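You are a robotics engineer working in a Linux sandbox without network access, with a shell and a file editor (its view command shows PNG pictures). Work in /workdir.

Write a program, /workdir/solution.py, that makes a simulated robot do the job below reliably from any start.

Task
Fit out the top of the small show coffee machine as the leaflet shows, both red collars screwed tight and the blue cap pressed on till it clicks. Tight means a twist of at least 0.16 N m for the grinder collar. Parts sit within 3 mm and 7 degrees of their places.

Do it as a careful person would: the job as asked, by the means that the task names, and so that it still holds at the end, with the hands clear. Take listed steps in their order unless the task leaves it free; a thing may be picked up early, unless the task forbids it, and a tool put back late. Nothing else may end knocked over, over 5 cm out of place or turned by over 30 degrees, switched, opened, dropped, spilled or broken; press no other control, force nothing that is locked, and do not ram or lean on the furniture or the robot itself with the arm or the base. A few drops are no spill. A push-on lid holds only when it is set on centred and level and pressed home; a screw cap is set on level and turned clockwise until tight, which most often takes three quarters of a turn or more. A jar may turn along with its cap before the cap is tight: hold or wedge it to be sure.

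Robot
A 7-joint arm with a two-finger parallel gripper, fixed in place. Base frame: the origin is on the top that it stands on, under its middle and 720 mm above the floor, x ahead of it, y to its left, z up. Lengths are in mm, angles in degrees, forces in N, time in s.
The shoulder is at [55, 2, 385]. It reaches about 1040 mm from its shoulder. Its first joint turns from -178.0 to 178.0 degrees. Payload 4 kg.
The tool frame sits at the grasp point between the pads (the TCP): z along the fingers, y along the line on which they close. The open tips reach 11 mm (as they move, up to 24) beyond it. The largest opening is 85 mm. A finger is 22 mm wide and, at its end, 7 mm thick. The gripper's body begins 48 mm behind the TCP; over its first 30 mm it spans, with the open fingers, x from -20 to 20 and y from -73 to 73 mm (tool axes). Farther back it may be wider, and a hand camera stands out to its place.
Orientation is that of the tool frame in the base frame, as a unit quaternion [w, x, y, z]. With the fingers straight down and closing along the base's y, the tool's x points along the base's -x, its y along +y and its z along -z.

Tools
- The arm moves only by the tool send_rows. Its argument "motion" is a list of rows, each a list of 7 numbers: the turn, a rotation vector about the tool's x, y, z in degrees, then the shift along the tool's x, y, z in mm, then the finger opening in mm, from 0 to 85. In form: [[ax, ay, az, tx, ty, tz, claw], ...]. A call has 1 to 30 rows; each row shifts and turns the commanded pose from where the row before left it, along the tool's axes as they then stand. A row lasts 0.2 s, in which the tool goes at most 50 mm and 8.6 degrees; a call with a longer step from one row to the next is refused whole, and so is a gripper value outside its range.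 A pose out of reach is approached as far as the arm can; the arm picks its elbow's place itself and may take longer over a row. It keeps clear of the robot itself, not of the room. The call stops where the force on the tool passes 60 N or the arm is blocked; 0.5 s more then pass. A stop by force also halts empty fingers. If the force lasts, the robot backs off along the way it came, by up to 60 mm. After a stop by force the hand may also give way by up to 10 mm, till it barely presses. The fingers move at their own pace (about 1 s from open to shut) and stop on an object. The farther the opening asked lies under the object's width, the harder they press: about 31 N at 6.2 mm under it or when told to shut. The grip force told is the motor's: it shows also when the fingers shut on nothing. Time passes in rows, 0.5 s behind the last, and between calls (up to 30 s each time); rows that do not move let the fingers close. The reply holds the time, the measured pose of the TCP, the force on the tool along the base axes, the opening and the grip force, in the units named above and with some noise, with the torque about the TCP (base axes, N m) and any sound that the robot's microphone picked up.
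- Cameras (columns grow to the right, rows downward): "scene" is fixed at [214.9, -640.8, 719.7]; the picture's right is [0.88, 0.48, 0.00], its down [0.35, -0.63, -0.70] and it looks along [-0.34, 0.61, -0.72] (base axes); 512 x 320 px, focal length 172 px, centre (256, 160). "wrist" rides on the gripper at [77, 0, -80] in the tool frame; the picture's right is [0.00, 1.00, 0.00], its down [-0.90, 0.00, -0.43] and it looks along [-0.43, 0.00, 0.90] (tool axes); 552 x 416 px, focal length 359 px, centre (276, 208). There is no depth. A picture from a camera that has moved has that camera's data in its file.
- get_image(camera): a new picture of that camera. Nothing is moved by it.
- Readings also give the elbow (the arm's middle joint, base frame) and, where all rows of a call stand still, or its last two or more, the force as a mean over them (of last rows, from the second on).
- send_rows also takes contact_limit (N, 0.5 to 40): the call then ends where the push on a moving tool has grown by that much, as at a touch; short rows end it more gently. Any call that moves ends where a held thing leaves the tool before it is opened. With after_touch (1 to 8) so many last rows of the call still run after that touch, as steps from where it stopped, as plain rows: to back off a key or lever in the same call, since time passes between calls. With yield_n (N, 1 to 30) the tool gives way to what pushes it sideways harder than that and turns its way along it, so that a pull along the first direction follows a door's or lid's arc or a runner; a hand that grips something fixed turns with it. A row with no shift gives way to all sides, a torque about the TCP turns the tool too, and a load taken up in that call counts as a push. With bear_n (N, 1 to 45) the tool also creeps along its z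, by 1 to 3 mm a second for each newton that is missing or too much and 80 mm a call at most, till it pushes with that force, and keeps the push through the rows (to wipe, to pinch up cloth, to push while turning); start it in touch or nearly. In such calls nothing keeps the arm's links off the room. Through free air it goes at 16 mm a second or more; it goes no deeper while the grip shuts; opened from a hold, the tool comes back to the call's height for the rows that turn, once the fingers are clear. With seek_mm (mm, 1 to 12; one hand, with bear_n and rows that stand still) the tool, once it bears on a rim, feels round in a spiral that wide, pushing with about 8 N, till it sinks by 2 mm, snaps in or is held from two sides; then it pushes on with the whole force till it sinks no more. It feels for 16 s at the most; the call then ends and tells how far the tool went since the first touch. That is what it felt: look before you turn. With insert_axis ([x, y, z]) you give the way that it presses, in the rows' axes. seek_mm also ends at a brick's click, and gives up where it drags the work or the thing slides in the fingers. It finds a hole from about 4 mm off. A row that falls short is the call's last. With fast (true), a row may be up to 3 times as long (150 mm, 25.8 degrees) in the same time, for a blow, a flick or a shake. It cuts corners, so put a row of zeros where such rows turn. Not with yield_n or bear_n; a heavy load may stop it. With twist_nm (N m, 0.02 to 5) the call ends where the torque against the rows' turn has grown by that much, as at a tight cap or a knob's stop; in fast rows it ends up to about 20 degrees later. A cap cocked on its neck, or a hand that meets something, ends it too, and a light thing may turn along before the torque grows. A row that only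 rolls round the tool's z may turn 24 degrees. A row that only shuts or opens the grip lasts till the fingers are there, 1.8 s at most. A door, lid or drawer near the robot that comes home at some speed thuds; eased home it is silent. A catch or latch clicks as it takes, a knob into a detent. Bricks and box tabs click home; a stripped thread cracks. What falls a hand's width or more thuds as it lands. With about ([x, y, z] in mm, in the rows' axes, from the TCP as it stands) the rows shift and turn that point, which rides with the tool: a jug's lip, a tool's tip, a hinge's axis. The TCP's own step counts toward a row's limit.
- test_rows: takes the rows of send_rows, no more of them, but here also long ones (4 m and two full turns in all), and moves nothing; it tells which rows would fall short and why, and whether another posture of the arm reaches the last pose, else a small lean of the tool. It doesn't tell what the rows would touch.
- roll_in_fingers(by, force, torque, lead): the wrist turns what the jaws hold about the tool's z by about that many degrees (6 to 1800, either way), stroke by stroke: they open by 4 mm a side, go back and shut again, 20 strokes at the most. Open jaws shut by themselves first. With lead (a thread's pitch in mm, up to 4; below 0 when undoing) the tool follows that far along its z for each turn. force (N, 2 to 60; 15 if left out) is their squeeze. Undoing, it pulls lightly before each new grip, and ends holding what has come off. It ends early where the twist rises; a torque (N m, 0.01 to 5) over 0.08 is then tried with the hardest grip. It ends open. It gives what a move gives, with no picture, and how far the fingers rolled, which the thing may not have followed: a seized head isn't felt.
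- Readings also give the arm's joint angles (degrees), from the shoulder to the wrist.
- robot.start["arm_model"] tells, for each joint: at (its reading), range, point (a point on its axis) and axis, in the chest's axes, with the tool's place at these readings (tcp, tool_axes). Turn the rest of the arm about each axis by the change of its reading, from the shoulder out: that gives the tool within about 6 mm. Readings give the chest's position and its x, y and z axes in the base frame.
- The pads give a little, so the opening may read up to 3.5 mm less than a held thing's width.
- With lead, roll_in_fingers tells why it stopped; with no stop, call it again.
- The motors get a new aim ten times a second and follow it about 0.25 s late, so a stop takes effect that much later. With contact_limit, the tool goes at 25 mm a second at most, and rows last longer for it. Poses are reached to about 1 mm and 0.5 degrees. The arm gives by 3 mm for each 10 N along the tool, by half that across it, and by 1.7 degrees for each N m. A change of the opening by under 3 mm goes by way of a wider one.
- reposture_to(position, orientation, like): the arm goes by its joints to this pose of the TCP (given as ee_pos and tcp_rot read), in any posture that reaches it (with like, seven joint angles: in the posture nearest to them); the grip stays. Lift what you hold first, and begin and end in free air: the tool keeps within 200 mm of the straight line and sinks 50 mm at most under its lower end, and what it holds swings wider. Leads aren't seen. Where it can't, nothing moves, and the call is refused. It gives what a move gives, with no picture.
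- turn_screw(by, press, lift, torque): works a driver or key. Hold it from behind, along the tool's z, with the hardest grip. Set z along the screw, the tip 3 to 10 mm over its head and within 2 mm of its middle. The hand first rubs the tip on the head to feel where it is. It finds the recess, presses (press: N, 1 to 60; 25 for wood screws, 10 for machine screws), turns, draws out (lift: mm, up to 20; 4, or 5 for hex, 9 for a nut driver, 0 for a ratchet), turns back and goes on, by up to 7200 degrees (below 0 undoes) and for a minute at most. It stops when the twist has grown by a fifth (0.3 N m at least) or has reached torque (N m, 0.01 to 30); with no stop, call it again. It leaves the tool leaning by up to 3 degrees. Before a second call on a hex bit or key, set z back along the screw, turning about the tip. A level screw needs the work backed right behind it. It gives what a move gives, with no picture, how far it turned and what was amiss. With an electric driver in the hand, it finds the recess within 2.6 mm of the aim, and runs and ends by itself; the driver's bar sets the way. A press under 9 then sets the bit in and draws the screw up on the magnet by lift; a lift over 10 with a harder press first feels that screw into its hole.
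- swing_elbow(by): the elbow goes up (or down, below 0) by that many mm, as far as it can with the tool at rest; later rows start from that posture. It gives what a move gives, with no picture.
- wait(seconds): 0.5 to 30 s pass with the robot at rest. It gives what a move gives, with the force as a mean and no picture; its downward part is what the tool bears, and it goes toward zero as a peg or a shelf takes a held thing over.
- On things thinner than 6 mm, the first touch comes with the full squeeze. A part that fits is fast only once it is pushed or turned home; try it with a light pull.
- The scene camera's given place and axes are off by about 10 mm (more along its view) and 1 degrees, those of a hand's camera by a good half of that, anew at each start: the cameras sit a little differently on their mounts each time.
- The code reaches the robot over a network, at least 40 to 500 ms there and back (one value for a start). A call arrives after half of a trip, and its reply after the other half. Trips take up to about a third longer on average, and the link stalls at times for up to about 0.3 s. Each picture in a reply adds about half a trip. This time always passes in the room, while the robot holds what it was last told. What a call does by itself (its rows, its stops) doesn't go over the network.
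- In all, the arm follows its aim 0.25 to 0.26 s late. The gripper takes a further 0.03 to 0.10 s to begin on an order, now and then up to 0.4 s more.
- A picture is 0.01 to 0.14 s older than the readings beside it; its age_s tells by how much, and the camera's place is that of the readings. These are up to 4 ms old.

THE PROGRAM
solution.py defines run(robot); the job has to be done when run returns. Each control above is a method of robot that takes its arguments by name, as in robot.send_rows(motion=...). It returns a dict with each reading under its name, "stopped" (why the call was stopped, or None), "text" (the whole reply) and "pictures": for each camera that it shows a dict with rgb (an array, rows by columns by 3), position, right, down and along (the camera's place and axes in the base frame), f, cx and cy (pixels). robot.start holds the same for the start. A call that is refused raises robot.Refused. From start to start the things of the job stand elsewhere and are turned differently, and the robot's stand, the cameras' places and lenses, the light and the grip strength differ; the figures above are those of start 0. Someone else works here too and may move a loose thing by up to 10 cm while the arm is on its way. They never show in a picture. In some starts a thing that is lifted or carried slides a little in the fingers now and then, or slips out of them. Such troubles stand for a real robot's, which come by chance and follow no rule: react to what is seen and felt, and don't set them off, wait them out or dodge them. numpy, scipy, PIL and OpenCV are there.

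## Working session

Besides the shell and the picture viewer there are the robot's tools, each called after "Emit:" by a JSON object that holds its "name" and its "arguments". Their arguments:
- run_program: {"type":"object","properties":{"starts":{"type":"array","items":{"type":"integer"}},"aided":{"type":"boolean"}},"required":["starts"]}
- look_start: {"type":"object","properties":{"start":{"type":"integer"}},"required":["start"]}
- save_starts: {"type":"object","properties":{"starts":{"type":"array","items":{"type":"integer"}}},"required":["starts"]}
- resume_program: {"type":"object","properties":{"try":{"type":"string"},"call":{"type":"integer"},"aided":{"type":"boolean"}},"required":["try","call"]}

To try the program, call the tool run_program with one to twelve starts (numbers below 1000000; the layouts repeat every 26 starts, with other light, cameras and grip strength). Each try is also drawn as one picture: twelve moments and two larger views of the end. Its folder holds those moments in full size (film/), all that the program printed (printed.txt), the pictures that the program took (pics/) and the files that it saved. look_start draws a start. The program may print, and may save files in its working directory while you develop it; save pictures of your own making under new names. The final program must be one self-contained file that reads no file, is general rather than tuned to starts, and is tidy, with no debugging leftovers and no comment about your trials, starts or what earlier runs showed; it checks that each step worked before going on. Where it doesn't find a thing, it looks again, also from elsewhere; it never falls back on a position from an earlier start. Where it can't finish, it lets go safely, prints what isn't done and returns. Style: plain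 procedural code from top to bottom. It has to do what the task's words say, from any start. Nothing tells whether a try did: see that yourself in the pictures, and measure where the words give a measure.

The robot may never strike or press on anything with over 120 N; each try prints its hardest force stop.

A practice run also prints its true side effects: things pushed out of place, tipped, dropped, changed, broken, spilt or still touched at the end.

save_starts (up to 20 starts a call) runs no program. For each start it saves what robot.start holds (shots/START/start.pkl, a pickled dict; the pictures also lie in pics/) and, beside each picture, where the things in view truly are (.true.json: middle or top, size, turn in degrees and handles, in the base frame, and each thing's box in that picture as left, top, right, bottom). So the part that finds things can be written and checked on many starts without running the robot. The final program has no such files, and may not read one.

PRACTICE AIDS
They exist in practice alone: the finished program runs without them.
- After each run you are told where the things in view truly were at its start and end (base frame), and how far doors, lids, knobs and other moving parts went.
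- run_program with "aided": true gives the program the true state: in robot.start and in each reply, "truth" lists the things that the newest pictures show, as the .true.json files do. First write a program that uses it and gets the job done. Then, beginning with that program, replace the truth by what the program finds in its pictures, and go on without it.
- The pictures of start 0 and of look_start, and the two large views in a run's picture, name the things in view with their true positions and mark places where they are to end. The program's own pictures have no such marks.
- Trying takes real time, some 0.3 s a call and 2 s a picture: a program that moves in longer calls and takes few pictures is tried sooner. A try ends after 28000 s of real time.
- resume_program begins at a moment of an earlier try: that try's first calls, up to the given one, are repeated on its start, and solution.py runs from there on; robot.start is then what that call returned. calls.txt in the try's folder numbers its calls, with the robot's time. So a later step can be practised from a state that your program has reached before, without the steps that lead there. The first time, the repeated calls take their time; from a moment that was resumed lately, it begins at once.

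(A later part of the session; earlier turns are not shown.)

```bash
cd /workdir && cat src/e_find.py
```

```text
# ---------------------------------------------------------------- finding the machine

def read_labels(view):
    """The middles of the words HOUSE and DECAF on the machine's top, or None."""
    eye = camera(view)
    middle = eye[:3, 3] + eye[:3, 2] * (LABELS[0, 2] - eye[2, 3]) / eye[2, 2]
    points = level_grid(middle, [0.75 * length(middle - eye[:3, 3])] * 2, 0.5)
    flat = from_above(view, view["rgb"], points)
    ink = cv2.morphologyEx(flat[..., 0], cv2.MORPH_TOPHAT, np.ones((25, 25)))
    bright = (ink > np.maximum(25, 0.3 * flat[..., 0])).astype(np.uint8)
    _, blobs, sizes, _ = cv2.connectedComponentsWithStats(cv2.dilate(bright, disc(11)))
    words = []
    for blob in np.flatnonzero((sizes[:, 4] > 2200) & (sizes[:, 4] < 5000)):
        inside = blobs == blob
        weights = np.clip(2 * ink[inside] / np.percentile(ink[inside], 95) - 0.5, 0, 1)
        narrow, long = np.sqrt(np.linalg.eigvalsh(np.cov(points[inside][:, :2].T, aweights=weights)))
        red, _, blue = np.average(flat[inside], 0, weights)
        if 2.3 < narrow < 4.3 and 12.5 < long < 15.5:
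            words.append((np.average(points[inside], 0, weights), blue / red))
    pairs = [(abs(length(white - orange) - length(LABELS[0] - LABELS[1])), white, orange)
             for white, white_tint in words for orange, orange_tint in words if orange_tint < 0.75 * white_tint]
    misfit, *pair = min(pairs, key=lambda entry: entry[0], default=[np.inf])
    return np.array(pair) if misfit < 12 else None


def machine_at(labels):
    across, drawn = labels[1] - labels[0], LABELS[1] - LABELS[0]
    yaw = np.degrees(np.arctan2(across[1], across[0]) - np.arctan2(drawn[1], drawn[0]))
    return shift(*labels.mean(0)) @ turn(z=yaw) @ shift(*-LABELS.mean(0))


def calibrate(views):
    """Finds the machine's pose together with how the camera sits on its mount."""
    readings = [(view, read_labels(view)) for view in views]
    marks = [(view, pixels(view, labels)) for view, labels in readings if labels is not None]
    if len(marks) < 4:
        return False
    mount, machine = state["mount_error"], state["machine"]

    def label_misfit(x):
        state["mount_error"] = mount @ shift(*x[:3]) @ turn(*x[3:6])
        state["machine"] = machine @ shift(*x[6:8]) @ turn(z=x[8])
        return np.ravel([pixels(view, carried(state["machine"], LABELS)) - seen for view, seen in marks])

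    change = least_squares(label_misfit, np.zeros(9), loss="soft_l1", f_scale=0.3).x
    label_misfit(change)
    traces = [trace_edges(view, FITTINGS, state["machine"], 1.2) for view in views]
    change = least_squares(lambda x: np.r_[np.tile(label_misfit(x), 50), edge_misfit(views, traces, state["machine"])],
                           change, loss="cauchy", f_scale=0.4).x
    return np.median(np.abs(label_misfit(change))) < 0.5


def find_machine():
    for x, y in ((300, 30), (300, 180), (300, -120), (420, 30), (300, 330), (360, -270)):
        labels = read_labels(take_view()) if reposture(viewpoint((x, y, TOP), 400, 0, 10)) else None
        if labels is not None:
            break
    else:
        raise RuntimeError("the coffee machine was not found")
    state["machine"] = machine_at(labels)
    views = [take_view()]
    for farther in (0, 40, 80):
        for back, far, heading, lean in ((0, 270, -110, 0), (0, 230, -70, 10), (50, 200, 0, -10),
                                         (0, 190, 0, 8), (0, 230, 70, 5), (0, 270, 110, 0)):
            path = route(viewpoint(labels.mean(0) - [back, 0, 0], far + farther, heading, lean))
            if path:
                travel(path)
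                views.append(take_view())
        calibrate(views)
        if calibrate(views):
            return
    raise RuntimeError("the machine's top could not be measured")


# ---------------------------------------------------------------- finding the parts

def middle_of(kind, pose):
    return carried(pose, [0, 0, HEIGHTS[kind] / 2])


def views_of(place, views):
    def shows(view):
        column, row = pixels(view, place)
        return -20 < column < view["rgb"].shape[1] + 20 and -20 < row < view["rgb"].shape[0] + 20
    return [view for view in views if shows(view)]


def edge_layer(views, cells):
    """The edges on which the views agree at the height of a level grid."""
    total, count = 0, 0.3
    for view in views:
        seen = from_above(view, open_pixels(view, cells[0, 0, 2]), cells)
        zoom = view["lens"][0, 0] / abs(camera(view)[2, 3] - cells[0, 0, 2])
        flat = from_above(view, cv2.GaussianBlur(view["rgb"], (0, 0), 0.7 * zoom), cells)
        seen = cv2.erode(seen, np.ones((3, 3))).astype(np.float32)
        total, count = total + seen * edge_field(flat), count + seen
    return total / count


def rail_proposals(views, cells):
    """The likeliest poses of the rail, standing or lying: its black feet show as two dark spots."""
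    total, count = 0, 0.1
    for view in views:
        seen = from_above(view, open_pixels(view, cells[0, 0, 2] + 8), cells + [0, 0, 8])
        shade = from_above(view, np.log(view["rgb"].max(2) + 10), cells + [0, 0, 8])
        total, count = total + seen * cv2.morphologyEx(shade, cv2.MORPH_BLACKHAT, disc(21)), count + seen
    dark = cv2.GaussianBlur(total / count, (0, 0), 4) - cv2.GaussianBlur(total / count, (0, 0), 9)
    spots = peaks_of(dark, cells, 15, 0.15)
    spots = spots[distance(solid_things() + state["clutter"], spots + [0, 0, 8]) > 4]
    frames = [shift(*(a + b) / 2) @ turn(z=np.degrees(np.arctan2(*(a - b)[1::-1])))
              for index, a in enumerate(spots) for b in spots[:index] if abs(length(a - b) - 2 * RAIL_END) < 10]
    return [frame @ shift(z=height) @ turn(x=tilt) @ shift(z=-8)
            for frame in frames[:2] for tilt, height in ((0, 8), (99, 13), (-99, 13))]


def peaks_of(score, cells, apart, least):
    peaks = (score == cv2.dilate(score, disc(apart))) & (score > least)
    return cells[peaks][np.argsort(-score[peaks])]


def proposals(kind, tilt, views, cells, layers):
    """The likeliest poses of a part that rests at a tilt anywhere on a grid; layers keeps the edge maps."""
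    if kind == "rail":
        return rail_proposals(views, cells)
    (rows, columns), rests = cells.shape[:2], rest_poses(kind, [tilt])
    best, choice = np.zeros((rows, columns), np.float32), np.zeros((rows, columns), int)
    for index, rest in enumerate(rests):
        points, directions = outline(SHAPES[kind], carried(inverse(rest), [0, 0, 500]), max(4, RADII[kind] / 7))
        directions = (directions @ rest[:3, :3].T)[:, :2]
        sums, totals = np.zeros((2, rows, columns), np.float32), np.full((2, 1, 1), 0.01, np.float32)
        for (x, y, z), (dx, dy), group in zip(carried(rest, points), directions, crosswise(kind, directions)):
            level, row, column = 4 * round(z / 4), 70 + round(x / 2), 70 + round(y / 2)
            if level not in layers:
                layer = np.pad(edge_layer(views, cells + [0, 0, level]), 70)
                layers[level] = np.stack([layer.real, layer.imag])
            window = layers[level][:, row:row + rows, column:column + columns]
            sums[group] += cv2.addWeighted(window[0], dx * dx - dy * dy, window[1], -2 * dx * dy, 0)
            totals[group] += dx * dx + dy * dy
        score = (sums / totals).min(0)
        choice[score > best] = index
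        best = np.maximum(best, score)
    peaks = (best == cv2.dilate(best, np.ones((15, 15)))) & (best > 0.08)
    order = np.argsort(-best[peaks] * np.where(distance(state["clutter"], cells[peaks] + [0, 0, 20]) < 0, 0.4, 1))
    poses = [shift(*cell) @ rests[index] for cell, index in zip(cells[peaks][order[:60]], choice[peaks][order])]
    return [pose for pose in poses if has_room(kind, pose)][:8]


def rims(kind):
    return RIMS.get(kind, [(RADII[kind], 0), (RADII[kind], HEIGHTS[kind])])


def resting(kind, pose):
    """A turned part, shifted so that it touches a level surface with its middle over the origin."""
    half, upright = HEIGHTS[kind] / 2, pose[2, 2]
    height = max((half - z) * upright + radius * length(pose[2, :2]) for radius, z in rims(kind))
    return shift(z=height) @ pose @ shift(z=-half)


def rest_poses(kind, tilts):
    poses = []
    for tilt in tilts:
        step = 3 if kind in LONG_PARTS else 9 if tilt % 180 else 180
        poses += [resting(kind, turn(z=yaw) @ turn(x=tilt)) for yaw in range(0, 360 if tilt % 180 else 180, step)]
    return poses


def body_points(kind, pose, step=12):
    return carried(pose, np.vstack([skin(solid, step) for solid in BODIES[kind]]))


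def bodies(parts):
    return [solid for part in parts for solid in placed(BODIES[part["kind"]], part["pose"])]


def measured(kind, pose, views):
    """The part near pose as the views show it; its mark is over 1 where they bear it out."""
    views = views_of(middle_of(kind, pose), views)
    if not views:
        return {"kind": kind, "pose": pose, "mark": 0, "looks": 0}
    freedom = (5, 5, 2, 3, 3, 4) if abs(pose[2, 2]) < 0.999 else (5, 5, 0, 0, 0, 4 * (kind in LONG_PARTS))
    starts = [pose] + [pose @ shift(side * x, side * y) for x, y in SECOND_GUESSES.get(kind, []) for side in (-1, 1)]
    pose = best_fit(kind, starts, views, freedom, shift(*middle_of(kind, pose)))
    mark, looks, (red, green, blue) = judge(kind, pose, views)
    low, high = COLOURS.get(kind, GREY)
    colour = np.array([red / green, blue / green, green])
    fits = (colour > low).all() and (colour < high).all()
    return {"kind": kind, "pose": pose, "mark": fits * mark / PASS_MARKS[kind], "looks": looks}


def missing(kind):
    known = state["loose"] + state["fitted"] + [state["held"]] * bool(state["held"])
    return sum(step[0] == kind for step in STEPS) - sum(part["kind"] == kind for part in known)


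def search(views, cells, trusted):
    """Looks over a level grid for missing parts that stand upright or are large; a trusted mark needs no closer look."""
    layers = {}
    for kind in PASS_MARKS:
        for tilt in AT_REST[kind] if RADII[kind] > 50 else [0]:
            poses = proposals(kind, tilt, views, cells, layers) if missing(kind) else []
            for part in sorted((measured(kind, pose, views) for pose in poses), key=lambda part: -part["mark"]):
                if missing(kind) and part["mark"] > 1 and part["looks"] > 0.15 and has_room(kind, part["pose"]):
                    state["loose"].append(dict(part, doubtful=part["looks"] < 1.5 or part["mark"] < trusted))


def solid_things():
    necks = [dict(neck, inner=-np.inf) for neck in FITTINGS[:3]]
    return placed(MACHINE[:3] + necks, state["machine"]) + STAND + bodies(state["loose"] + state["fitted"])


def has_room(kind, pose):
    """Whether a part could be at pose without being inside something known."""
    apart = all(length(middle_of(kind, pose) - middle_of(other["kind"], other["pose"])) > 33
                for other in state["loose"] + state["fitted"])
    return apart and distance(solid_things(), body_points(kind, pose)).min() > -6


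def disc(width):
    return cv2.getStructuringElement(cv2.MORPH_ELLIPSE, (width, width))


def map_table(views):
    """Notes where the table is bare, and takes each large patterned thing on it for a tall obstacle."""
    cells = level_grid(*TABLE, 2.0)
    bare, busy, calm = np.zeros((3, *cells.shape[:2]), np.uint8)
    for view in views:
        seen = open_pixels(view, 0).copy()
        for part in state["loose"]:
            paint_hull(seen, view, body_points(part["kind"], part["pose"]), 0)
        seen = cv2.erode(seen, disc(9))
        light = (view["rgb"] > 0.6 * state["white"]).all(2)
        seen, light, sharp = (from_above(view, seen * mask, cells) for mask in (True, light, abs(view["edges"]) > 0.45))
        busy |= cv2.blur(100 * sharp, (25, 25)) > 30
        plain = 1 - cv2.morphologyEx(sharp | (1 - seen), cv2.MORPH_CLOSE, disc(25))
        calm |= plain
        bare |= plain & light
    bare[distance(bodies(state["loose"]), cells + [0, 0, 20]) < 40] = 1
    calm[distance(placed(MACHINE, state["machine"]) + STAND, cells + [0, 0, 80]) < 40] = 1
    _, areas, sizes, _ = cv2.connectedComponentsWithStats(bare)
    bare &= sizes[areas, 4] > 20000
    corners = cells[bare > 0] if bare.any() else cells.reshape(-1, 3)
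    state["table"] = box(*np.c_[corners.min(0), corners.max(0)][:2], (-1000, 1000))
    state["bare"] = cells[::10, ::10], 2 * cv2.distanceTransform(bare, cv2.DIST_L2, 5)[::10, ::10]
    clutter = cv2.morphologyEx(busy & (1 - calm) & (1 - bare), cv2.MORPH_OPEN, disc(33))
    _, patches, sizes, _ = cv2.connectedComponentsWithStats(cv2.morphologyEx(clutter, cv2.MORPH_CLOSE, disc(41)))
    state["clutter"] = []
    for patch in np.flatnonzero(sizes[:, 4] > 2200)[1:]:
        # The one very large thing is the leaflet's board, which leans toward the wall.
        lean = 30 * (sizes[patch, 4] > 14000)
        depth = 2 * cv2.distanceTransform(np.uint8(patches == patch), cv2.DIST_L2, 5)
        spots, radii = cells[depth > 16], depth[depth > 16]
        while len(spots):
            spot, radius = spots[radii.argmax()], radii.max()
            state["clutter"].append(tube(0, 240 + 3 * lean, radius + 4,
                                         frame=shift(*spot) @ shift(radius) @ turn(y=-lean) @ shift(-radius)))
            uncovered = length(spots - spot) + radii > radius + 14
            spots, radii = spots[uncovered], radii[uncovered]


def odd_places(views, cells):
    """The spots of a level grid that stand out most from their surroundings where nothing known accounts for it."""
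    height = cells[0, 0, 2]
    known = bodies(state["fitted"]) + placed(FITTINGS[:3], state["machine"]) if height else state["clutter"]
    total, count = 0, 0.5
    for view in views:
        seen = cv2.erode(open_pixels(view, height), disc(5))
        for solid in known + bodies(state["loose"]):
            paint_hull(seen, view, skin(dict(solid, outer=solid["outer"] + 10), 25), 0)
        seen = (from_above(view, np.float32(seen), cells) * (distance([state["table"]], cells) < -4))[..., None]
        tints = from_above(view, np.log(view["rgb"] + 10) @ np.float32([[0, -4, 4], [1, 0, -4], [0, 4, 0]]), cells)
        near, far = (cv2.GaussianBlur(np.dstack([tints * seen, seen + 1e-6]), (0, 0), width) for width in (3, 16))
        total, count = total + seen * (near / near[..., 3:] - far / far[..., 3:]), count + seen
    contrast = cv2.GaussianBlur(total / count, (0, 0), 6)
    xx, yy, xy = (cv2.Sobel(contrast, -1, *orders, scale=50) for orders in ((2, 0), (0, 2), (1, 1)))
    oddness = np.sqrt(np.maximum(xx * yy - xy * xy - 0.1 * (xx - yy) ** 2, 0).sum(2))
    return peaks_of(oddness, cells, 45, 0.25)


def likely_poses(kind, tilts, place, views):
    """The poses of a part near a place on a level surface whose outlines fall best on the edges in some views."""
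    if kind == "rail":
        return rail_proposals(views, level_grid(place, (260, 260), 2.0))
    offsets = level_grid(place, (42, 42), 2.5).reshape(-1, 1, 3)
    taken = distance(solid_things(), offsets[:, 0] + [0, 0, 10]) < 10
    fields = [np.dstack([view["edges"].real, view["edges"].imag]) * open_pixels(view, place[2] + 20)[..., None]
              for view in views]
    finds = []
    for rest in rest_poses(kind, tilts):
        score = -9.0 * taken
        for view, field in zip(views, fields):
            eye = carried(inverse(shift(*place) @ rest), camera(view)[:3, 3])
            points, directions = outline(SHAPES[kind], eye, max(5, RADII[kind] / 6))
            here, ahead = (pixels(view, place + carried(rest, points + step * directions)) for step in (0, 1))
            along = (ahead - here) / (length(ahead - here)[:, None] + 1e-9)
            edges = sample(field, pixels(view, offsets + carried(rest, points))) @ [1, 1j]
            agreement, groups = -(edges * (along @ [1, -1j]) ** 2).real, np.eye(2)[crosswise(kind, along)]
            score = score + (agreement @ groups / (groups.sum(0) + 1)).min(1)
        finds.append((score.max(), shift(*offsets[score.argmax(), 0]) @ rest))
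    return [pose for _, pose in sorted(finds, key=lambda find: -find[0])[:12]]


def forget(part):
    state["loose"] = [other for other in state["loose"] if other is not part]


def still_there(part, views):
    """Whether the last of some views shows a part; if so it is measured anew in all of them."""
    seen = measured(part["kind"], part["pose"], views)
    there = seen["mark"] > 0.75 and judge(part["kind"], seen["pose"], views[-1:])[0] > 0.7 * PASS_MARKS[part["kind"]]
    if there:
        part.update(seen)
    return there


def identify(place, views):
    """The missing part that some views show best near a place, in whatever way it may lie there; or None."""
    best, least = None, 0.9
    for tilts, doubt in ((AT_REST, 0), (ANY_TILT, 0.3)):
        for kind in filter(missing, PASS_MARKS) if views and least < 1.45 else ():
            for pose in likely_poses(kind, tilts[kind], place, views):
                part = measured(kind, pose, views)
                # Upside down, a hollow part shows all the edges that it shows upright and more.
                merit = part["mark"] - doubt + 0.12 * (kind in PROUD and pose[2, 2] < -0.99)
                if merit > least and part["looks"] > 0.7 and has_room(kind, part["pose"]):
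                    best, least = part, merit
            # A small part's outline may also fit a detail of a large one.
            if least > 1.15 and RADII[best["kind"]] > 50:
                return best
    return best


def examine(place):
    """Takes a close look at a place; tells whether a missing part is there."""
    part = identify(place, look_twice(place + [0, 0, 20], 300))
    state["loose"] += [part] * bool(part)
    return bool(part)


def explore(views, cells, trusted=np.inf):
    """Searches a grid, and examines doubtful finds and odd spots."""
    for _ in range(2):
        search(views, cells, trusted)
        checks = []
        for part in [part for part in state["loose"] if part.get("doubtful")]:
            forget(part)
            checks.append(examine(np.r_[middle_of(part["kind"], part["pose"])[:2], cells[0, 0, 2]]))
        if all(checks):
            break
    for place in odd_places(views, cells)[:4]:
        if any(map(missing, PASS_MARKS)):
            examine(place)


def forget_absent(views):
    for part in state["loose"]:
        seen = measured(part["kind"], part["pose"], views)
        if seen["looks"] > 0.8 and seen["mark"] < 0.55:
            forget(part)


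def look_over(middle, half):
    """Looks afresh at the loose parts on a level patch."""
    views = look_twice(middle, 220 + half)
    if views:
        forget_absent(views)
        explore(views, level_grid(middle, (half, half), 2.0))


def survey():
    """Finds the loose parts: beside and in front of the machine, and if need be close by it and on its top."""
    y = state["machine"][1, 3]
    spots = [(130, y + 270), (170, 620), (400, 600), (380, y + 270), (560, y + 110), (560, y - 110),
             (380, y - 270), (440, -500), (220, -500), (190, min(-230, y - 250))]
    views = [view for spot in spots for view in look_at((*spot, 0), 520)]
    if not views:
        raise RuntimeError("the table could not be looked at")
    coarse, cells = level_grid((330, 50, 0), (170, 600), 8.0), level_grid(*TABLE, 2.0)
    state["white"] = np.median(np.vstack([from_above(view, view["rgb"], coarse)[
        from_above(view, open_pixels(view, 0), coarse) > 0] for view in views]), 0)
    forget_absent(views)
    map_table(views)
    search(views, cells, 1.15)
    map_table(views)
    explore(views, cells, 1.15)
    if any(map(missing, PASS_MARKS)):
        views += [view for nook in carried(state["machine"], NOOKS) for view in look_at(nook, 470)]
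        explore(views, cells, 1.15)
    if any(map(missing, PASS_MARKS)):
        look_over(carried(state["machine"], [0, 0, TOP]), 150)
    map_table(views)


def find(kind):
    """The loose parts of a kind; looks where a part was lost, then all over, if one is missing."""
    place, top = state.pop("lost_at", None), carried(state["machine"], [0, 0, TOP])
    if place is not None and place[2] > TOP and length(place - top) < 280:
        look_over(top, 150)
    if place is not None and any(map(missing, PASS_MARKS)):
        look_over(place * [1, 1, 0], 260)
    if missing(kind):
        survey()
    parts = [part for part in state["loose"] if part["kind"] == kind]
    if not parts:
        state["loose"] = []
        raise RuntimeError(f"no loose {kind} was found")
    return parts
```

```bash
cd /workdir && cat src/f_work.py
```

```text
# ---------------------------------------------------------------- choosing grips

def holds(kind):
    """The ways to hold a part: tool poses in the part's frame, each with its width and what speaks against it."""
    width, lowest, aim = GRIPS[kind]
    if kind == "hopper":
        spots = [(shift(0, side * 56.5, aim), 0) for side in (-1, 1)]
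    elif kind == "rail":
        spots = [(shift(along, 0, aim) @ turn(x=roll), 0.1 * abs(along) + 0.25 * abs(roll))
                 for along in (-64, -32, 0, 32, 64) for roll in (-46, -39, -32, -24, -12, 0, 12, 24, 32, 39, 46)]
    else:
        spots = [(shift(along, 0, aim), 0.1 * abs(along)) for along in ((-30, 0, 30) if kind == "pan" else (0,))]
    ways = []
    for lean in (0, -8, 8, -16, 16, -24, 24, -33, 33, -43, 43):
        depth = min(14, (aim - lowest - 11 * abs(np.sin(np.radians(lean)))) / np.cos(np.radians(lean)))
        grip = hand_pose((0, 0, 0), 0, lean) @ shift(z=depth - tip_reach(width))
        ways += [(spot @ grip, width, cost + 0.15 * abs(lean) + 0.003 * lean ** 2) for spot, cost in spots]
    width = RIGHTING_WIDTHS.get(kind, width)
    for spot in [shift(RAIL_END) @ turn(z=yaw) for yaw in (-90, 90)] if kind == "rail" else [np.eye(4)]:
        ways += [(spot @ hand_pose((0, 0, height), 0, side * lean) @ shift(z=depth - tip_reach(width)),
                  width, 0.4 * lean - depth)
                 for height, lean in RIGHTING.get(kind, []) for side in (-1, 1) for depth in (4, 7)]
    return ways


def spins(kind):
    """The turns about its axis after which a part is the same as before."""
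    return [turn(z=yaw) for yaw in range(0, 360, 180 if kind in LONG_PARTS else 10)]


def merits(poses, solids, opening):
    """How good each tool pose is to work in; minus infinity where it can't be taken."""
    fingers, rest = clearances(poses, solids, opening)
    joints = postures(poses)[0]
    slant = np.degrees(np.arccos(np.clip(-np.asarray(poses)[:, 2, 2], -1, 1)))
    strain = 0.02 * np.abs(joints[:, 6]) + 0.02 * np.abs(joints[:, 4]) + 0.2 * np.maximum(0, 45 - joints[:, 3])
    merit = 1.5 * np.minimum(fingers, 8) + 0.7 * np.minimum(rest, 20) - strain - 0.002 * slant ** 2
    return np.where(np.minimum(fingers, rest) > 0, merit, -np.inf)


def best_first(merit, count):
    return [index for index in np.argsort(-merit)[:count] if merit[index] > -np.inf]


def release_tilt(kind, hold):
    """The tilt at which to let a part go: so near upright that it drops onto its foot, or else lying on its side."""
    lean = np.degrees(np.arccos(np.clip(-hold[2, 2], -1, 1)))
    if lean - FLATTEST < 0.75 * np.degrees(np.arctan2(rims(kind)[0][0], HEIGHTS[kind] / 2)):
        return max(0, lean - FLATTEST)
    return np.clip(lean - 48, max(AT_REST[kind][:2]), 105)


def tipped(kind, hold, tilt):
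    """A held part on a level surface, tilted so that the hand comes nearer to upright."""
    axis = np.cross(hold[:3, 2], [0, 0, -1])
    return resting(kind, turn(*axis * tilt / (length(axis) + 1e-9)))


def regrip_merits(kind, frames, rest, solids):
    """How well a part that lies at rest in each of some frames can be gripped so as to stand it up."""
    tools = np.vstack([rest @ spins(kind) @ hold for hold, _, _ in holds(kind) if release_tilt(kind, hold) < LYING])
    tools = tools[np.argsort(tools[:, 2, 2] + np.abs(tools[:, 2, 1]))[:12]]
    merit = merits(np.vstack(frames[:, None] @ tools), solids, min(85, GRIPS[kind][0] + 20))
    return merit.reshape(len(frames), -1).max(1)


def plan_placing(kind, hold, width, goals, solids):
    """The one of some goals onto which the arm can best bring a held part down, suitably spun; or None."""
    opening, tilt = min(85, width + 14), release_tilt(kind, hold)
    for goal in goals:
        if goal[2, 3] < TOP / 2 or hold[2, 2] < -0.65:
            poses = goal @ spins(kind) @ tipped(kind, hold, tilt)
            merit = merits(poses @ hold, solids, opening)
            if tilt > LYING and merit.max() > -np.inf:
                later = regrip_merits(kind, goal @ spins(kind), tipped(kind, hold, max(AT_REST[kind][:2])), solids)
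                merit += np.where(later > 18, later, -np.inf)
            for pose in poses[best_first(merit, 5)]:
                if climb(shift(z=HOVER) @ pose @ hold, solids, opening, body_points(kind, inverse(hold))):
                    return pose
    return None


def plan_picking(part, goals, solids):
    """A hold that serves to bring a part to one of some goals, its width, and the tool pose and opening; or None."""
    kind, useless = part["kind"], set()
    ways = [(hold, width, part["pose"] @ spin @ hold, cost) for hold, width, cost in holds(kind) for spin in spins(kind)]
    snug = min(5, distance(solids, body_points(kind, part["pose"])).min() - 1)
    for slack in (20, 7):
        merit = merits([way[2] for way in ways], solids, min(85, GRIPS[kind][0] + slack)) - [way[3] for way in ways]
        for index in best_first(merit, 60):
            hold, width, tool, _ = ways[index]
            way, load = np.array(line(tool, tool @ shift(z=-STANDOFF), 10, 5)), body_points(kind, inverse(hold))
            opening = min(85, width + slack)
            if (id(hold) not in useless and room([tool, *way], solids, opening).min() > 0
                    and gaps(solids, way, load).min() > snug and climb(way[-1], solids, opening, load)):
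                if plan_placing(kind, hold, width, goals, solids) is not None:
                    return hold, width, tool, opening
                useless.add(id(hold))
    return None


def seat_pose(kind, place):
    return state["machine"] @ shift(*place) @ turn(z=90 * (kind in LONG_PARTS))


def free_spots(part, keep_clear=()):
    """Upright poses on bare table, the nearer ones first, that can be reached even when the machine is fitted out."""
    kind, (cells, bare) = part["kind"], state["bare"]
    solids = obstacles(part) + bodies({"kind": step[0], "pose": seat_pose(step[0], step[2])} for step in STEPS)
    poses = np.array([shift(*spot) @ turn(z=bearing(spot) + yaw) for spot in cells[bare > min(RADII[kind], 90) + 35]
                      for yaw in ((0, 45, 90, -45) if kind in LONG_PARTS else (0,))])
    if not len(poses):
        return []
    apart = gaps([*solids, *keep_clear], poses, body_points(kind, np.eye(4), 20))
    merit = merits(poses @ min(holds(kind), key=lambda way: way[2])[0], solids, min(85, GRIPS[kind][0] + 20))
    merit += np.where(apart > 12, 0.3 * apart, -np.inf) - 0.01 * length(poses[:, :3, 3] - part["pose"][:3, 3])
    spots = []
    while merit.max() > -np.inf and len(spots) < 12:
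        spots.append(poses[merit.argmax()])
        merit[length(poses[:, :3, 3] - spots[-1][:3, 3]) < 90] = -np.inf
    return spots


# ---------------------------------------------------------------- picking up

def lose(part):
    forget(part)
    state["lost_at"] = middle_of(part["kind"], part["pose"])
    raise RuntimeError(f"the {part['kind']} is no longer where it was")


def check_place(part, views):
    if not still_there(part, views):
        lose(part)


def sight(part):
    """Looks at a part, if need be from several sides, and gives the view that shows it as a list."""
    for far, aside, slant in ((400, 0, 0), (280, -50, 20), (280, 50, 20)):
        views = look_at(middle_of(part["kind"], part["pose"]), far, aside, slant)
        if still_there(part, views):
            return views
    return lose(part)


def pick(part, goals):
    """Takes a part up with a grip that serves to bring it to one of some goals; tells whether there is such a grip."""
    kind, views = part["kind"], sight(part)
    plan = plan_picking(part, goals, obstacles(part))
    if not plan:
        return False
    hold, expected, tool, opening = plan
    grip, state["claw"] = inverse(part["pose"]) @ tool, opening
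    go_to(tool @ shift(z=-STANDOFF))
    views = views if kind in LONG_PARTS or part["pose"][2, 2] < 0.999 else []
    for back in (35, 28):
        views.append(take_view())
        check_place(part, views)
        move(part["pose"] @ grip @ shift(z=-back), contact_limit=8)
    tool = part["pose"] @ grip
    if not move(tool, 4, contact_limit=8) and length(state["tool"][:3, 3] - tool[:3, 3]) > 3:
        raise RuntimeError(f"the fingers met something beside the {kind}")
    check_place(part, views + [take_view()])
    width = set_fingers(0)
    if abs(width - expected) > min(4, 0.85 * expected):
        set_fingers(opening)
        raise RuntimeError(f"the fingers missed the {kind}")
    x, _, z = (inverse(tool) @ state["tool"])[:3, 3]
    forget(part)
    state["held"] = dict(part, hold=hold @ shift(x, 0, z), width=width)
    move(tool @ shift(z=-STANDOFF))
    return True


def plan_dragging(part, solids):
    """The tool poses between which the shut fingertips can draw a squat part into the open, or None."""
    kind, axis = part["kind"], part["pose"][:3, 2]
    body, middle = body_points(kind, part["pose"]), middle_of(kind, part["pose"])
    tips = [hand_pose([*middle[:2], body[:, 2].max() - 6], heading, lean) @ turn(x=cant)
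            for heading in range(0, 360, 8) for lean in range(-56, 57, 7) for cant in range(-36, 37, 12)]
    tools = [shift(z=np.abs(tip[2, :2]) @ [11, 7]) @ tip @ shift(z=-tip_reach(0)) for tip in tips]
    # A part on its side would roll away, unless it is drawn along its axis.
    angles = np.degrees(np.arctan2(axis[1], axis[0])) + np.arange(0, 360, 15 if abs(axis[2]) > 0.3 else 180)
    ways = [np.array([shift(*(turn(z=angle) @ shift(far))[:2, 3]) for far in range(10, 101, 10)]) for angle in angles]
    ways = [way for way in ways if gaps(solids, way, body).min() > min(distance(solids, body).min() - 1, 5)
            and distance([state["table"]], carried(way[-1], body)).max() < -40]
    for index in best_first(merits(tools, solids, 0), 40) if HEIGHTS[kind] < 60 and RADII[kind] < 30 else ():
        tool, over = tools[index], shift(z=25) @ tools[index]
        clear = [way for way in ways if room([*way @ tool, way[-1] @ over], solids, 0).min() > 0]
        if clear and room(line(over, over @ shift(z=-60), 10, 5), solids, 0).min() > 0:
            return tool, max(clear, key=lambda way: gaps(solids, way, body).sum())[-1] @ tool
    return None


def drag_out(part):
    """Draws a part into the open; tells whether there is room for that."""
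    plan = plan_dragging(part, obstacles(part))
    if plan:
        start, end = plan
        set_fingers(0)
        go_to(shift(z=25) @ start @ shift(z=-60))
        move(shift(z=25) @ start, contact_limit=6)
        move(shift(z=-4) @ start, 1.5, contact_limit=3)
        move(end @ inverse(start) @ state["aim"], 5, contact_limit=15)
        rise(25)
        forget(part)
        look_over(carried(state["tool"], [0, 0, tip_reach(0)]) * [1, 1, 0], 130)
    return bool(plan)


def check_hold():
    """Measures how the part sits in the fingers, where it may have slid or, more rarely, pivoted."""
    held, views = state["held"], [take_view()]
    kind, pads, pose = held["kind"], state["tool"] @ shift(z=12), state["tool"] @ inverse(held["hold"])
    play = PLAY.get(kind, USUAL_PLAY)
    best = best_fit(kind, [shift(z=-slide * play[2]) @ pose for slide in (0, 0.8, 1.6)], views, play, pads)
    mark, looks, _ = judge(kind, best, views)
    if looks and mark < 0.7:
        starts = [nudged(shift(z=-slide) @ pose, pads, (along, 0, 0, 0, pivot, 0))
                  for pivot in range(-60, 61, 12) for slide in (0, 7, 14) for along in (-5, 0, 5)]
        pivoted = best_fit(kind, starts, views, (4, 1, 5, 4, 8, 2), pads)
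        best = pivoted if judge(kind, pivoted, views)[0] > max(mark + 0.15, 0.74) else best
    held["hold"] = inverse(best) @ state["tool"]


# ---------------------------------------------------------------- putting down

def bring_over(goals):
    """Carries the held part to just above one of some goals; gives the pose in which it is to be let go."""
    held = state["held"]
    for _ in range(2):
        hold = held["hold"]
        goal = plan_placing(held["kind"], hold, held["width"], goals, obstacles())
        if goal is None:
            raise RuntimeError(f"there is no room to put the {held['kind']} down")
        go_to(shift(z=HOVER) @ goal @ hold)
        check_hold()
        if length(rotation_between(hold, held["hold"])) < 6:
            break
    return goal


def lower(goal, start):
    """Feels the held part down from a height over goal; tells how far above goal it meets something."""
    target = goal @ state["held"]["hold"]
    if move(shift(z=start) @ target, contact_limit=6):
        move(shift(z=-4) @ target, 1.5, contact_limit=6)
    return state["tool"][2, 3] - target[2, 3]


def release():
    held, state["held"] = state["held"], None
    set_fingers(min(85, held["width"] + 14))
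    move(state["aim"] @ shift(z=-25), 8)
    rise(50)


def set_down(goals):
    """Stands the held part on the table and looks how it has come to rest."""
    goal = bring_over(goals)
    lower(goal, 12)
    release()
    if not examine(goal[:3, 3] * [1, 1, 0]):
        look_over(goal[:3, 3] * [1, 1, 0], 260)


def set_aside(part, keep_clear=()):
    """Stands a part upright on a free spot; tells whether it could be gripped for that."""
    goals = free_spots(part, keep_clear)
    picked = pick(part, goals)
    if picked:
        set_down(goals)
    return picked


def clear_the_way(part):
    """Sets aside the loose parts that keep the hand from gripping or drawing a part; tells whether it moved any."""
    solids = obstacles(*state["loose"])
    grip = plan_picking(part, free_spots(part), solids)
    tools = [grip[2]] if grip else plan_dragging(part, solids) or []
    way = [pose for tool in tools for pose in line(tool @ shift(z=-STANDOFF), tool, 30, 5)]
    hand = [solid for pose in way for solid in placed(HAND_SOLIDS + finger_solids(60), pose)]
    in_the_way = [other for other in state["loose"]
                  if other is not part and distance(hand, body_points(other["kind"], other["pose"])).min() < 12]
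    return any([set_aside(other, [dict(solid, outer=solid["outer"] + 25) for solid in hand]) for other in in_the_way])


def make_reachable(part):
    """Does one thing toward getting a grip on a part: stands it elsewhere, draws it out or clears the way to it."""
    its_place = bodies([part]) if part["pose"][2, 2] > 0.99 else []
    if not (set_aside(part, its_place) or drag_out(part) or clear_the_way(part)):
        raise RuntimeError(f"there is no room to grip the {part['kind']}")


def seat(goal):
    """Feels the held part into its seat, trying all round the aim where it lands on a rim."""
    held = state["held"]
    entry, enough = SEATING[held["kind"]]
    goal = bring_over([goal])
    for far in (0, 0, 1.2, 2.4):
        for angle in np.linspace(0, 360, max(1, round(4 * far)), endpoint=False):
            height = lower(shift(*(turn(z=angle) @ shift(far))[:2, 3]) @ goal, entry + 7)
            if height < enough:
                return
            rise(max(entry + 7 - height, 5))
        if held["kind"] == "rail":
            # The camera can't tell how far the rail has slid, so its feet feel for the top beside the pins.
            rise(12)
            slide = lower(shift(*-24 * state["machine"][:2, 0]) @ goal, entry + 19)
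            held["hold"] = shift(z=slide) @ held["hold"]
            rise(entry + 7)
        else:
            rise(20)
            check_hold()
    raise RuntimeError(f"the {held['kind']} did not go into its seat")


def hand_over(pose, opening, height):
    """Brings the empty hand, fingers straight down, to a height over a fitted part."""
    poses = [hand_pose(pose[:3, 3] + [0, 0, height], heading) for heading in range(-180, 180, 10)]
    tool = poses[np.argmax(merits([shift(z=40) @ pose for pose in poses], obstacles(), opening))]
    set_fingers(opening)
    go_to(shift(z=40) @ tool)
    move(shift(z=25) @ tool)
    move(tool, 3, contact_limit=6)


def roll(degrees):
    return note(state["robot"].roll_in_fingers(by=degrees, force=30, torque=TIGHT, lead=2 if degrees > 0 else -2))


def tighten(goal):
    """Screws a collar down until the wrist feels it is tight; backs it off first if it has jammed."""
    for jammed in (False, True):
        hand_over(goal, 74, 18 + tip_reach(58))
        if jammed:
            roll(-360)
        for _ in range(5):
            if roll(1800)["stopped"]:
                break
        set_fingers(0)
        tight = any(send([[0, 0, 1, 0, 0, 0]] + [STILL] * 3)["wrist_torque"][2] > TIGHT for _ in range(25))
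        set_fingers(74)
        rise(75)
        if tight and sits_right("collar", goal, 0)[0]:
            return
    raise RuntimeError("the collar did not screw down tight")


def press_home(goal):
    """Presses the cap with the shut fingertips until it clicks."""
    hand_over(goal, 0, HEIGHTS["cap"] + tip_reach(0))
    for force in (20, 30, 42):
        send([STILL] * 8, bear_n=force)
        clicked = "snap" in state["sounds"] or "click" in state["sounds"]
        if clicked:
            break
    rise(60)
    set_fingers(60)
    if not (clicked and sits_right("cap", goal, 0)[0]):
        raise RuntimeError("the cap did not click home")


def seen_in_place(kind, goal, views, proud):
    """Whether some views show a part at goal or no more than proud above it, and its pose if they show it at all."""
    middle, starts = middle_of(kind, goal), [shift(z=height) @ goal for height in (0, 3.5, 7)]
    pose = best_fit(kind, starts, views, (2, 2, 4, 1, 1, kind in LONG_PARTS), shift(*middle))
    x, y, z = middle_of(kind, pose) - middle
    if judge(kind, pose, views)[0] < 0.7 * PASS_MARKS[kind]:
        return False, None
    return np.hypot(x, y) < 2.5 and -3.5 < z < 2 + proud and length(rotation_between(goal, pose)) < 5, pose


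def sits_right(kind, goal, proud):
    """Looks at a fitted part, from more sides if it doesn't seem to be in its place."""
    views, verdict = [], (False, None)
    for aside in (-80, 80) if kind in LONG_PARTS else (None, -80, 80):
        views += [take_view()] if aside is None else look_at(middle_of(kind, goal), 280, aside, 25)
        verdict = seen_in_place(kind, goal, views, proud) if views else verdict
        if verdict[0]:
            break
    return verdict


def keep_in_reach(part, goal):
    """Sets aside the other parts that the arm could no longer get at once this one is at goal."""
    for other in [other for other in state["loose"] if other is not part]:
        solids = obstacles(other) + placed(BODIES[part["kind"]], goal)
        tools = [other["pose"] @ spin @ hold for hold, _, _ in holds(other["kind"]) for spin in spins(other["kind"])]
        now, then = (room(tools, around, GRIPS[other["kind"]][0]).max() for around in (obstacles(other), solids))
        if then < min(now - 1, 8):
            set_aside(other)


def put_on(kind, goal):
    """Fetches the loose part of a kind that lies on the side of goal, and puts it into its seat."""
    side = np.sign((goal - state["machine"])[1, 3])
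    for _ in range(5):
        part = max(find(kind), key=lambda part: side * part["pose"][1, 3] + 9 * part["pose"][2, 3])
        if goal[2, 3] + HEIGHTS[kind] > SHOULDER[2]:
            keep_in_reach(part, goal)
        if pick(part, [goal]):
            state["sounds"] = ""
            seat(goal)
            release()
            return
        make_reachable(part)
    raise RuntimeError(f"no grip was found on the {kind}")


def fit(kind, goal):
    """Does one step of the leaflet, or what is left of it."""
    if not any(part["pose"] is goal for part in state["fitted"]):
        lost_there = length((state.get("lost_at", np.inf) - goal[:3, 3])[:2]) < 80
        if not (lost_there and sits_right(kind, goal, PROUD.get(kind, 0))[0]):
            put_on(kind, goal)
        state.pop("lost_at", None)
        state["fitted"].append({"kind": kind, "pose": goal, "fast": kind not in PROUD})
    part = next(part for part in state["fitted"] if part["pose"] is goal)
    right, pose = sits_right(kind, goal, 0 if part["fast"] else PROUD[kind])
    if not right:
        state["fitted"] = [other for other in state["fitted"] if other is not part]
        if pose is None:
            state["lost_at"] = middle_of(kind, goal)
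        else:
            state["loose"].append({"kind": kind, "pose": pose})
        raise RuntimeError(f"the {kind} does not sit in its place")
    if not part["fast"]:
        (tighten if kind == "collar" else press_home)(goal)
        part["fast"] = True


# ---------------------------------------------------------------- the job

def back_off():
    """Draws the fingers out of whatever they are at, if there is room behind the hand."""
    behind = state["aim"] @ shift(z=-40)
    here, there = room([state["aim"], behind], *setting())
    if there > min(here, 5) - 1:
        move(behind, contact_limit=10)


def persist(name, action, *arguments):
    """Tries an action until it works, each time with an empty hand; tells whether it did."""
    troubles = []
    while len(troubles) < 9 and max(map(troubles.count, troubles), default=0) < 4:
        try:
            if troubles and "machine" in state:
                back_off()
            if state["held"]:
                set_down(free_spots(state["held"]))
            action(*arguments)
            return True
        except (RuntimeError, state["robot"].Refused) as trouble:
            print(f"{name}: {trouble}")
            troubles.append(str(trouble))
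    return False


def let_go():
    """Lowers whatever is still held until it rests on something, and opens the fingers."""
    if state["held"]:
        move(shift(z=10 - state["aim"][2, 3]) @ state["aim"], contact_limit=4)
        release()


def check_all(steps):
    """Takes the hand clear of the machine, and looks whether the uncovered parts have stayed in their places."""
    views = [view for aside in (-50, 50) for view in look_at(carried(state["machine"], [0, 0, 330]), 360, aside, 15)]
    for name, kind, goal in steps:
        if kind in UNCOVERED and not (views and seen_in_place(kind, goal, views, 1)[0]):
            fit(kind, goal)


def run(robot):
    state.clear()
    state.update(robot=robot, claw=85, sounds="", mount_error=np.eye(4), held=None, loose=[], fitted=[], clutter=[])
    note(robot.start)
    if not (persist("finding the machine", find_machine) and persist("finding the parts", survey)):
        print("Nothing is done.")
        return
    steps = [(name, kind, seat_pose(kind, place)) for kind, name, place in STEPS]
    for index, (name, kind, goal) in enumerate(steps):
        if not persist(name, fit, kind, goal):
            with suppress(RuntimeError, robot.Refused):
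                let_go()
                back_off()
            print("Not done:", ", ".join(step[0] for step in steps[index:]))
            return
    print("All parts are fitted." if persist("last look", check_all, steps) else "Not done: a part has left its place.")
```

```bash
cd /workdir && cp -r src bak/src_031 && cat ed.py mk.sh dev/wrap.py dev/w1.py ev.sh lg.sh && cat t_seat.py t_seat2.py t_inv.py
```

```text
def sub(f,a,b,new):
    s=open(f).read(); i=s.index(a); j=s.index(b,i) if b else len(s); open(f,'w').write(s[:i]+new+s[j:])
def rep(f,a,b):
    s=open(f).read(); assert a in s,(f,a); open(f,'w').write(s.replace(a,b))
A,B,C,D,E_,F=['/workdir/src/'+n+'.py' for n in('a_base','b_shapes','c_see','d_move','e_find','f_work')]
#!/bin/sh
cd /workdir; cat src/*.py dev/wrap.py "$@" > solution.py; python3 -m py_compile solution.py


# ================= development logging
import pickle, time, traceback, inspect
np.set_printoptions(precision=1, suppress=True, linewidth=220)
LOG = []; VIEWS = []; CALLS = [0]; CPU0 = time.process_time()
def log(*a): LOG.append(f"[{CALLS[0]} {state['reply']['time_s']:.0f}s] " + ' '.join(str(x) for x in a))
class Proxy:
    def __init__(s, r): s.r = r; s.start = r.start; s.Refused = r.Refused
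    def __getattr__(s, n):
        def f(**k):
            try: r = getattr(s.r, n)(**k)
            except s.Refused as e:
                log('REFUSED', n, str(e)[:150]); raise
            CALLS[0] += 1
            if n != 'get_image':
                o = {a: b for a, b in k.items() if a not in ('motion', 'position', 'orientation', 'like', 'insert_axis')}
                who = '/'.join(fr.function for fr in inspect.stack(0)[1:9][::-1] if fr.function not in ('g', 'send', 'follow', '<genexpr>', 'run', '<module>', '<listcomp>'))[-45:]
                LOG.append(f"   .{CALLS[0]} {r['time_s']:.0f}s {who} {n[:4]}{len(k.get('motion', []))} {o or ''} p{np.array(r['ee_pos'])} F{np.array(r['ft_force'])} tz{r['wrist_torque'][2]} w{r['width']} q{np.array(r['joint angles']).round().astype(int)} {r.get('heard') or ''} {r['stopped'] or ''}")
                if r['stopped'] and 'contact_limit' not in k and n != 'roll_in_fingers' or 'leant' in r['text']: (print if 'leant' in r['text'] else log)('!!', [l for l in r['text'].split('\n') if 'leant' in l or 'stopped' in l])
            else: state['truth'] = r.get('truth')
            return r
        return f
def near_truth(p, far=70):
    T = [t for t in state.get('truth') or [] if length(np.array(t['centre']) - p) < far]
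    return [(t['name'], t['centre'], t.get('tilt'), t.get('yaw')) for t in sorted(T, key=lambda t: length(np.array(t['centre']) - p))[:2]]
def wrap(name, after):
    f = globals()[name]
    def g(*a, **k):
        r = f(*a, **k); after(r, *a, **k); return r
    globals()[name] = g
def _view(v):
    VIEWS.append(dict(call=CALLS[0], who=[fr.function for fr in inspect.stack(0)[2:9] if fr.function != 'g'], mount=v['mount'], lens=v['lens'], tool=v['tool'], width=v['width'], truth=state.get('truth'),
                      held=state['held'] and dict(state['held']), fitted=list(state['fitted']), png=cv2.imencode('.png', v['rgb'].astype('uint8'))[1]))
wrap('take_view', _view)
wrap('find_machine', lambda r: log('machine', state['machine'][:3, 3], rotation_between(np.eye(4), state['machine']).round(2).tolist()))
wrap('survey', lambda r: log('survey', [(p['kind'], *p['pose'][:2, 3].round().astype(int).tolist(), round(float(p['mark']), 2)) for p in state['loose']], 'missing', [k for k in PASS_MARKS if missing(k)], 'clutter', [(*c['frame'][:2, 3].astype(int).tolist(), int(c['outer'])) for c in state['clutter'] if c['frame'][0, 3] > 150]))
wrap('examine', lambda r, place: log('EXAMINE', place, r and [(p['kind'], middle_of(p['kind'], p['pose']), int(np.degrees(np.arccos(np.clip(p['pose'][2, 2], -1, 1)))), round(float(p['mark']), 2)) for p in state['loose'][-1:]], near_truth(place + [0, 0, 20])))
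wrap('still_there', lambda r, part, *a: log('place', r, round(float(part.get('mark', 0)), 2), part['kind'], middle_of(part['kind'], part['pose']), near_truth(middle_of(part['kind'], part['pose']))[:1]))
wrap('plan_picking', lambda r, part, *a: log('plan', part['kind'], r and (r[2][:3, 2].round(2).tolist(), 'lean', int(np.degrees(np.arccos(np.clip(-r[0][2, 2], -1, 1)))), r[3], np.ravel(clearances([r[2]], obstacles(part), r[3])))))
_run = run
def run(robot):
    try: _run(Proxy(robot))
    except Exception: print(traceback.format_exc()[-900:])
    finally:
        log('cpu', time.process_time() - CPU0)
        open('log.txt', 'w').write('\n'.join(LOG) + '\n')
        pickle.dump(dict(views=VIEWS, state={k: v for k, v in state.items() if k not in ('robot', 'reply', 'views')}), open('views.pkl', 'wb'))
_print = print
def print(*a): log('PRINT', *a); _print(f'[{CALLS[0]}]', *a)
_ch = check_hold
def check_hold():
    h = state['held']; P = state['tool'] @ inverse(h['hold']); _ch(); r = state['tool'] @ inverse(h['hold']); m = middle_of(h['kind'], r)
    t = [t for t in near_truth(m) if h['kind'].split()[-1] in t[0]]
    log('hold', h['kind'], 'w', h['width'], 'change', m - middle_of(h['kind'], P), 'tilt', np.degrees(np.arccos([r[2, 2]])), *(('err', m - t[0][1], 'true tilt', t[0][2]) if t else ()))
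wrap('sits_right', lambda r, kind, goal, *a: log('SITS', kind, r[0], r[1] is not None and (middle_of(kind, r[1]) - middle_of(kind, goal), rotation_between(goal, r[1])), [(np.array(t[1]) - middle_of(kind, goal), t[2]) for t in near_truth(middle_of(kind, goal), 25) if kind.split()[-1] in t[0]]))
wrap('set_down', lambda r, goal: log('set down', [(p['kind'], p['pose'][:2, 3], p['pose'][2, 2].round(2)) for p in state['loose'][-1:]]))
wrap('drag_out', lambda r, part: log('drag', r, [(p['kind'], p['pose'][:2, 3]) for p in [part] + state['loose'][-1:]]))
#!/bin/sh
grep -v "^   \." /workdir/runs/$1/log.txt | awk -F'[][ ]' -v a=$2 -v b=$3 '$2>=a && $2<=b' | grep -E "${4:-.}" | cut -c1-${5:-190}
#!/bin/sh
# lg.sh run from to
awk -v a=$2 -v b=$3 '{n=$1; gsub(/[^0-9]/,"",n); if(n!="")c=n+0; if(c>=a&&c<=b)print}' /workdir/runs/$1/log.txt | sed -E "s/ q\[[^]]*\]/${4:+&}/; s/ +/ /g; s/\{'contact_limit': ([0-9]+)\}/c\1/" | cut -c1-${W:-200}
from ov import *
from multiprocessing import Pool
def one(r):
    V=load(r); R=[]; n={}
    for v in V:
        if not v.get('truth') or v.get('held') or not({'sits_right','find_machine','check_all','withdraw','examine','look_over'}&set(v['who'])): continue
        for i,(k,name,place) in enumerate(STEPS):
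            goal=seat_pose(k,place); mid=middle_of(k,goal); u=pixels(v,mid)
            if not(100<u[0]<450 and 60<u[1]<330) or length(camera(v)[:3,3]-mid)>380: continue
            there=any(KIND.get(t['name'])==k and length(t['centre']-mid)<9 for t in v['truth']); nf=len(v['fitted'])
            if not there and not (i-2<=nf<=i) or there and nf-i>(2 if k not in UNCOVERED else 20): continue
            if n.get((i,there),0)>=3: continue
            n[i,there]=n.get((i,there),0)+1; full(v)
            pose=best_fit(k,[shift(z=h)@goal for h in (0,3.5,7)],[v],(2,2,4,1,1,k in LONG_PARTS),shift(*mid)); m,l,c=judge(k,pose,[v])
            sub=[]
            if 'lid' in k or k=='guard':
                keep=SHAPES[k]; SHAPES[k]=keep[1:2]; sub=[judge(k,pose,[v])[0]]; SHAPES[k]=keep
            R.append((r,v['call'],k,there,m/PASS_MARKS[k],middle_of(k,pose)-mid,length(rotation_between(goal,pose)),[c[0]/c[1],c[2]/c[1],c[1]],sub,l,'sits_right' in v['who'] and nf==i+1))
        v.pop('rgb',0);v.pop('edges',0);v.pop('masks',0)
    return R
R=sum(Pool(2).map(one,[d[5:] for d in sorted(glob.glob('runs/025*')+glob.glob('runs/031*')+glob.glob('runs/020*'))]),[]); pickle.dump(R,open('seat.pkl','wb'))
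from ov import *
R=pickle.load(open('seat.pkl','rb'))
for k in PASS_MARKS:
  for t in (True,False):
    X=[r for r in R if r[2]==k and r[3]==t and (r[10] or not t)]; ok=[r for r in X if length(r[5][:2])<2.5 and -3.5<r[5][2]<2+PROUD.get(k,0) and r[6]<5]
    print(k,t,len(X),len(ok),ok and np.percentile([r[4] for r in ok],[0,5,50,95,100]),ok and ok[0][8] and np.percentile([r[8] for r in ok],[0,5,50,95,100]), *(np.percentile([r[7] for r in ok],[0,100],0) if ok and k in COLOURS else ''))
from ov import *
from multiprocessing import Pool
def one(r):
    try: V=load(r)
    except Exception: return []
    R=[]; n={}
    for v in V:
        if 'png' not in v or not v.get('truth') or v.get('held') or 'find_machine' in v['who']: continue
        for t in v['truth']:
            k=KIND.get(t['name'])
            if k in('collar','cap') and t['tilt'] in (0,180) and (t['centre'][2]<20 or t['tilt']):
                if n.get((k,t['tilt']),0)>(20 if t['tilt'] else 12): continue
                P=shift(*t['centre'])@shift(z=-HEIGHTS[k]/2); u=pixels(v,t['centre'])
                if not(0<u[0]<552 and 0<u[1]<416): continue
                m=measured(k,P,[full(v)])
                if m['mark']<.9 or m['looks']<.6: continue
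                n[k,t['tilt']]=n.get((k,t['tilt']),0)+1
                rad=np.arange(8,19,1.) if k=='cap' else np.arange(19,30,1.); a=np.radians(np.arange(0,360,10))
                pts=np.stack([rad[:,None]*np.cos(a),rad[:,None]*np.sin(a),np.full((11,36),HEIGHTS[k]-.5)],-1)
                c=sample(v['rgb'],pixels(v,carried(m['pose'],pts))).max(2)
                R.append((r,v['call'],k,t['tilt'],length(camera(v)[:3,3]-t['centre']),c))
        v.pop('rgb',0);v.pop('edges',0);v.pop('masks',0)
    return R
R=sum(Pool(2).map(one,[d[5:] for d in sorted(glob.glob('runs/02[0-5]*')+glob.glob('runs/031*'))]),[]); pickle.dump(R,open('inv.pkl','wb'))
```

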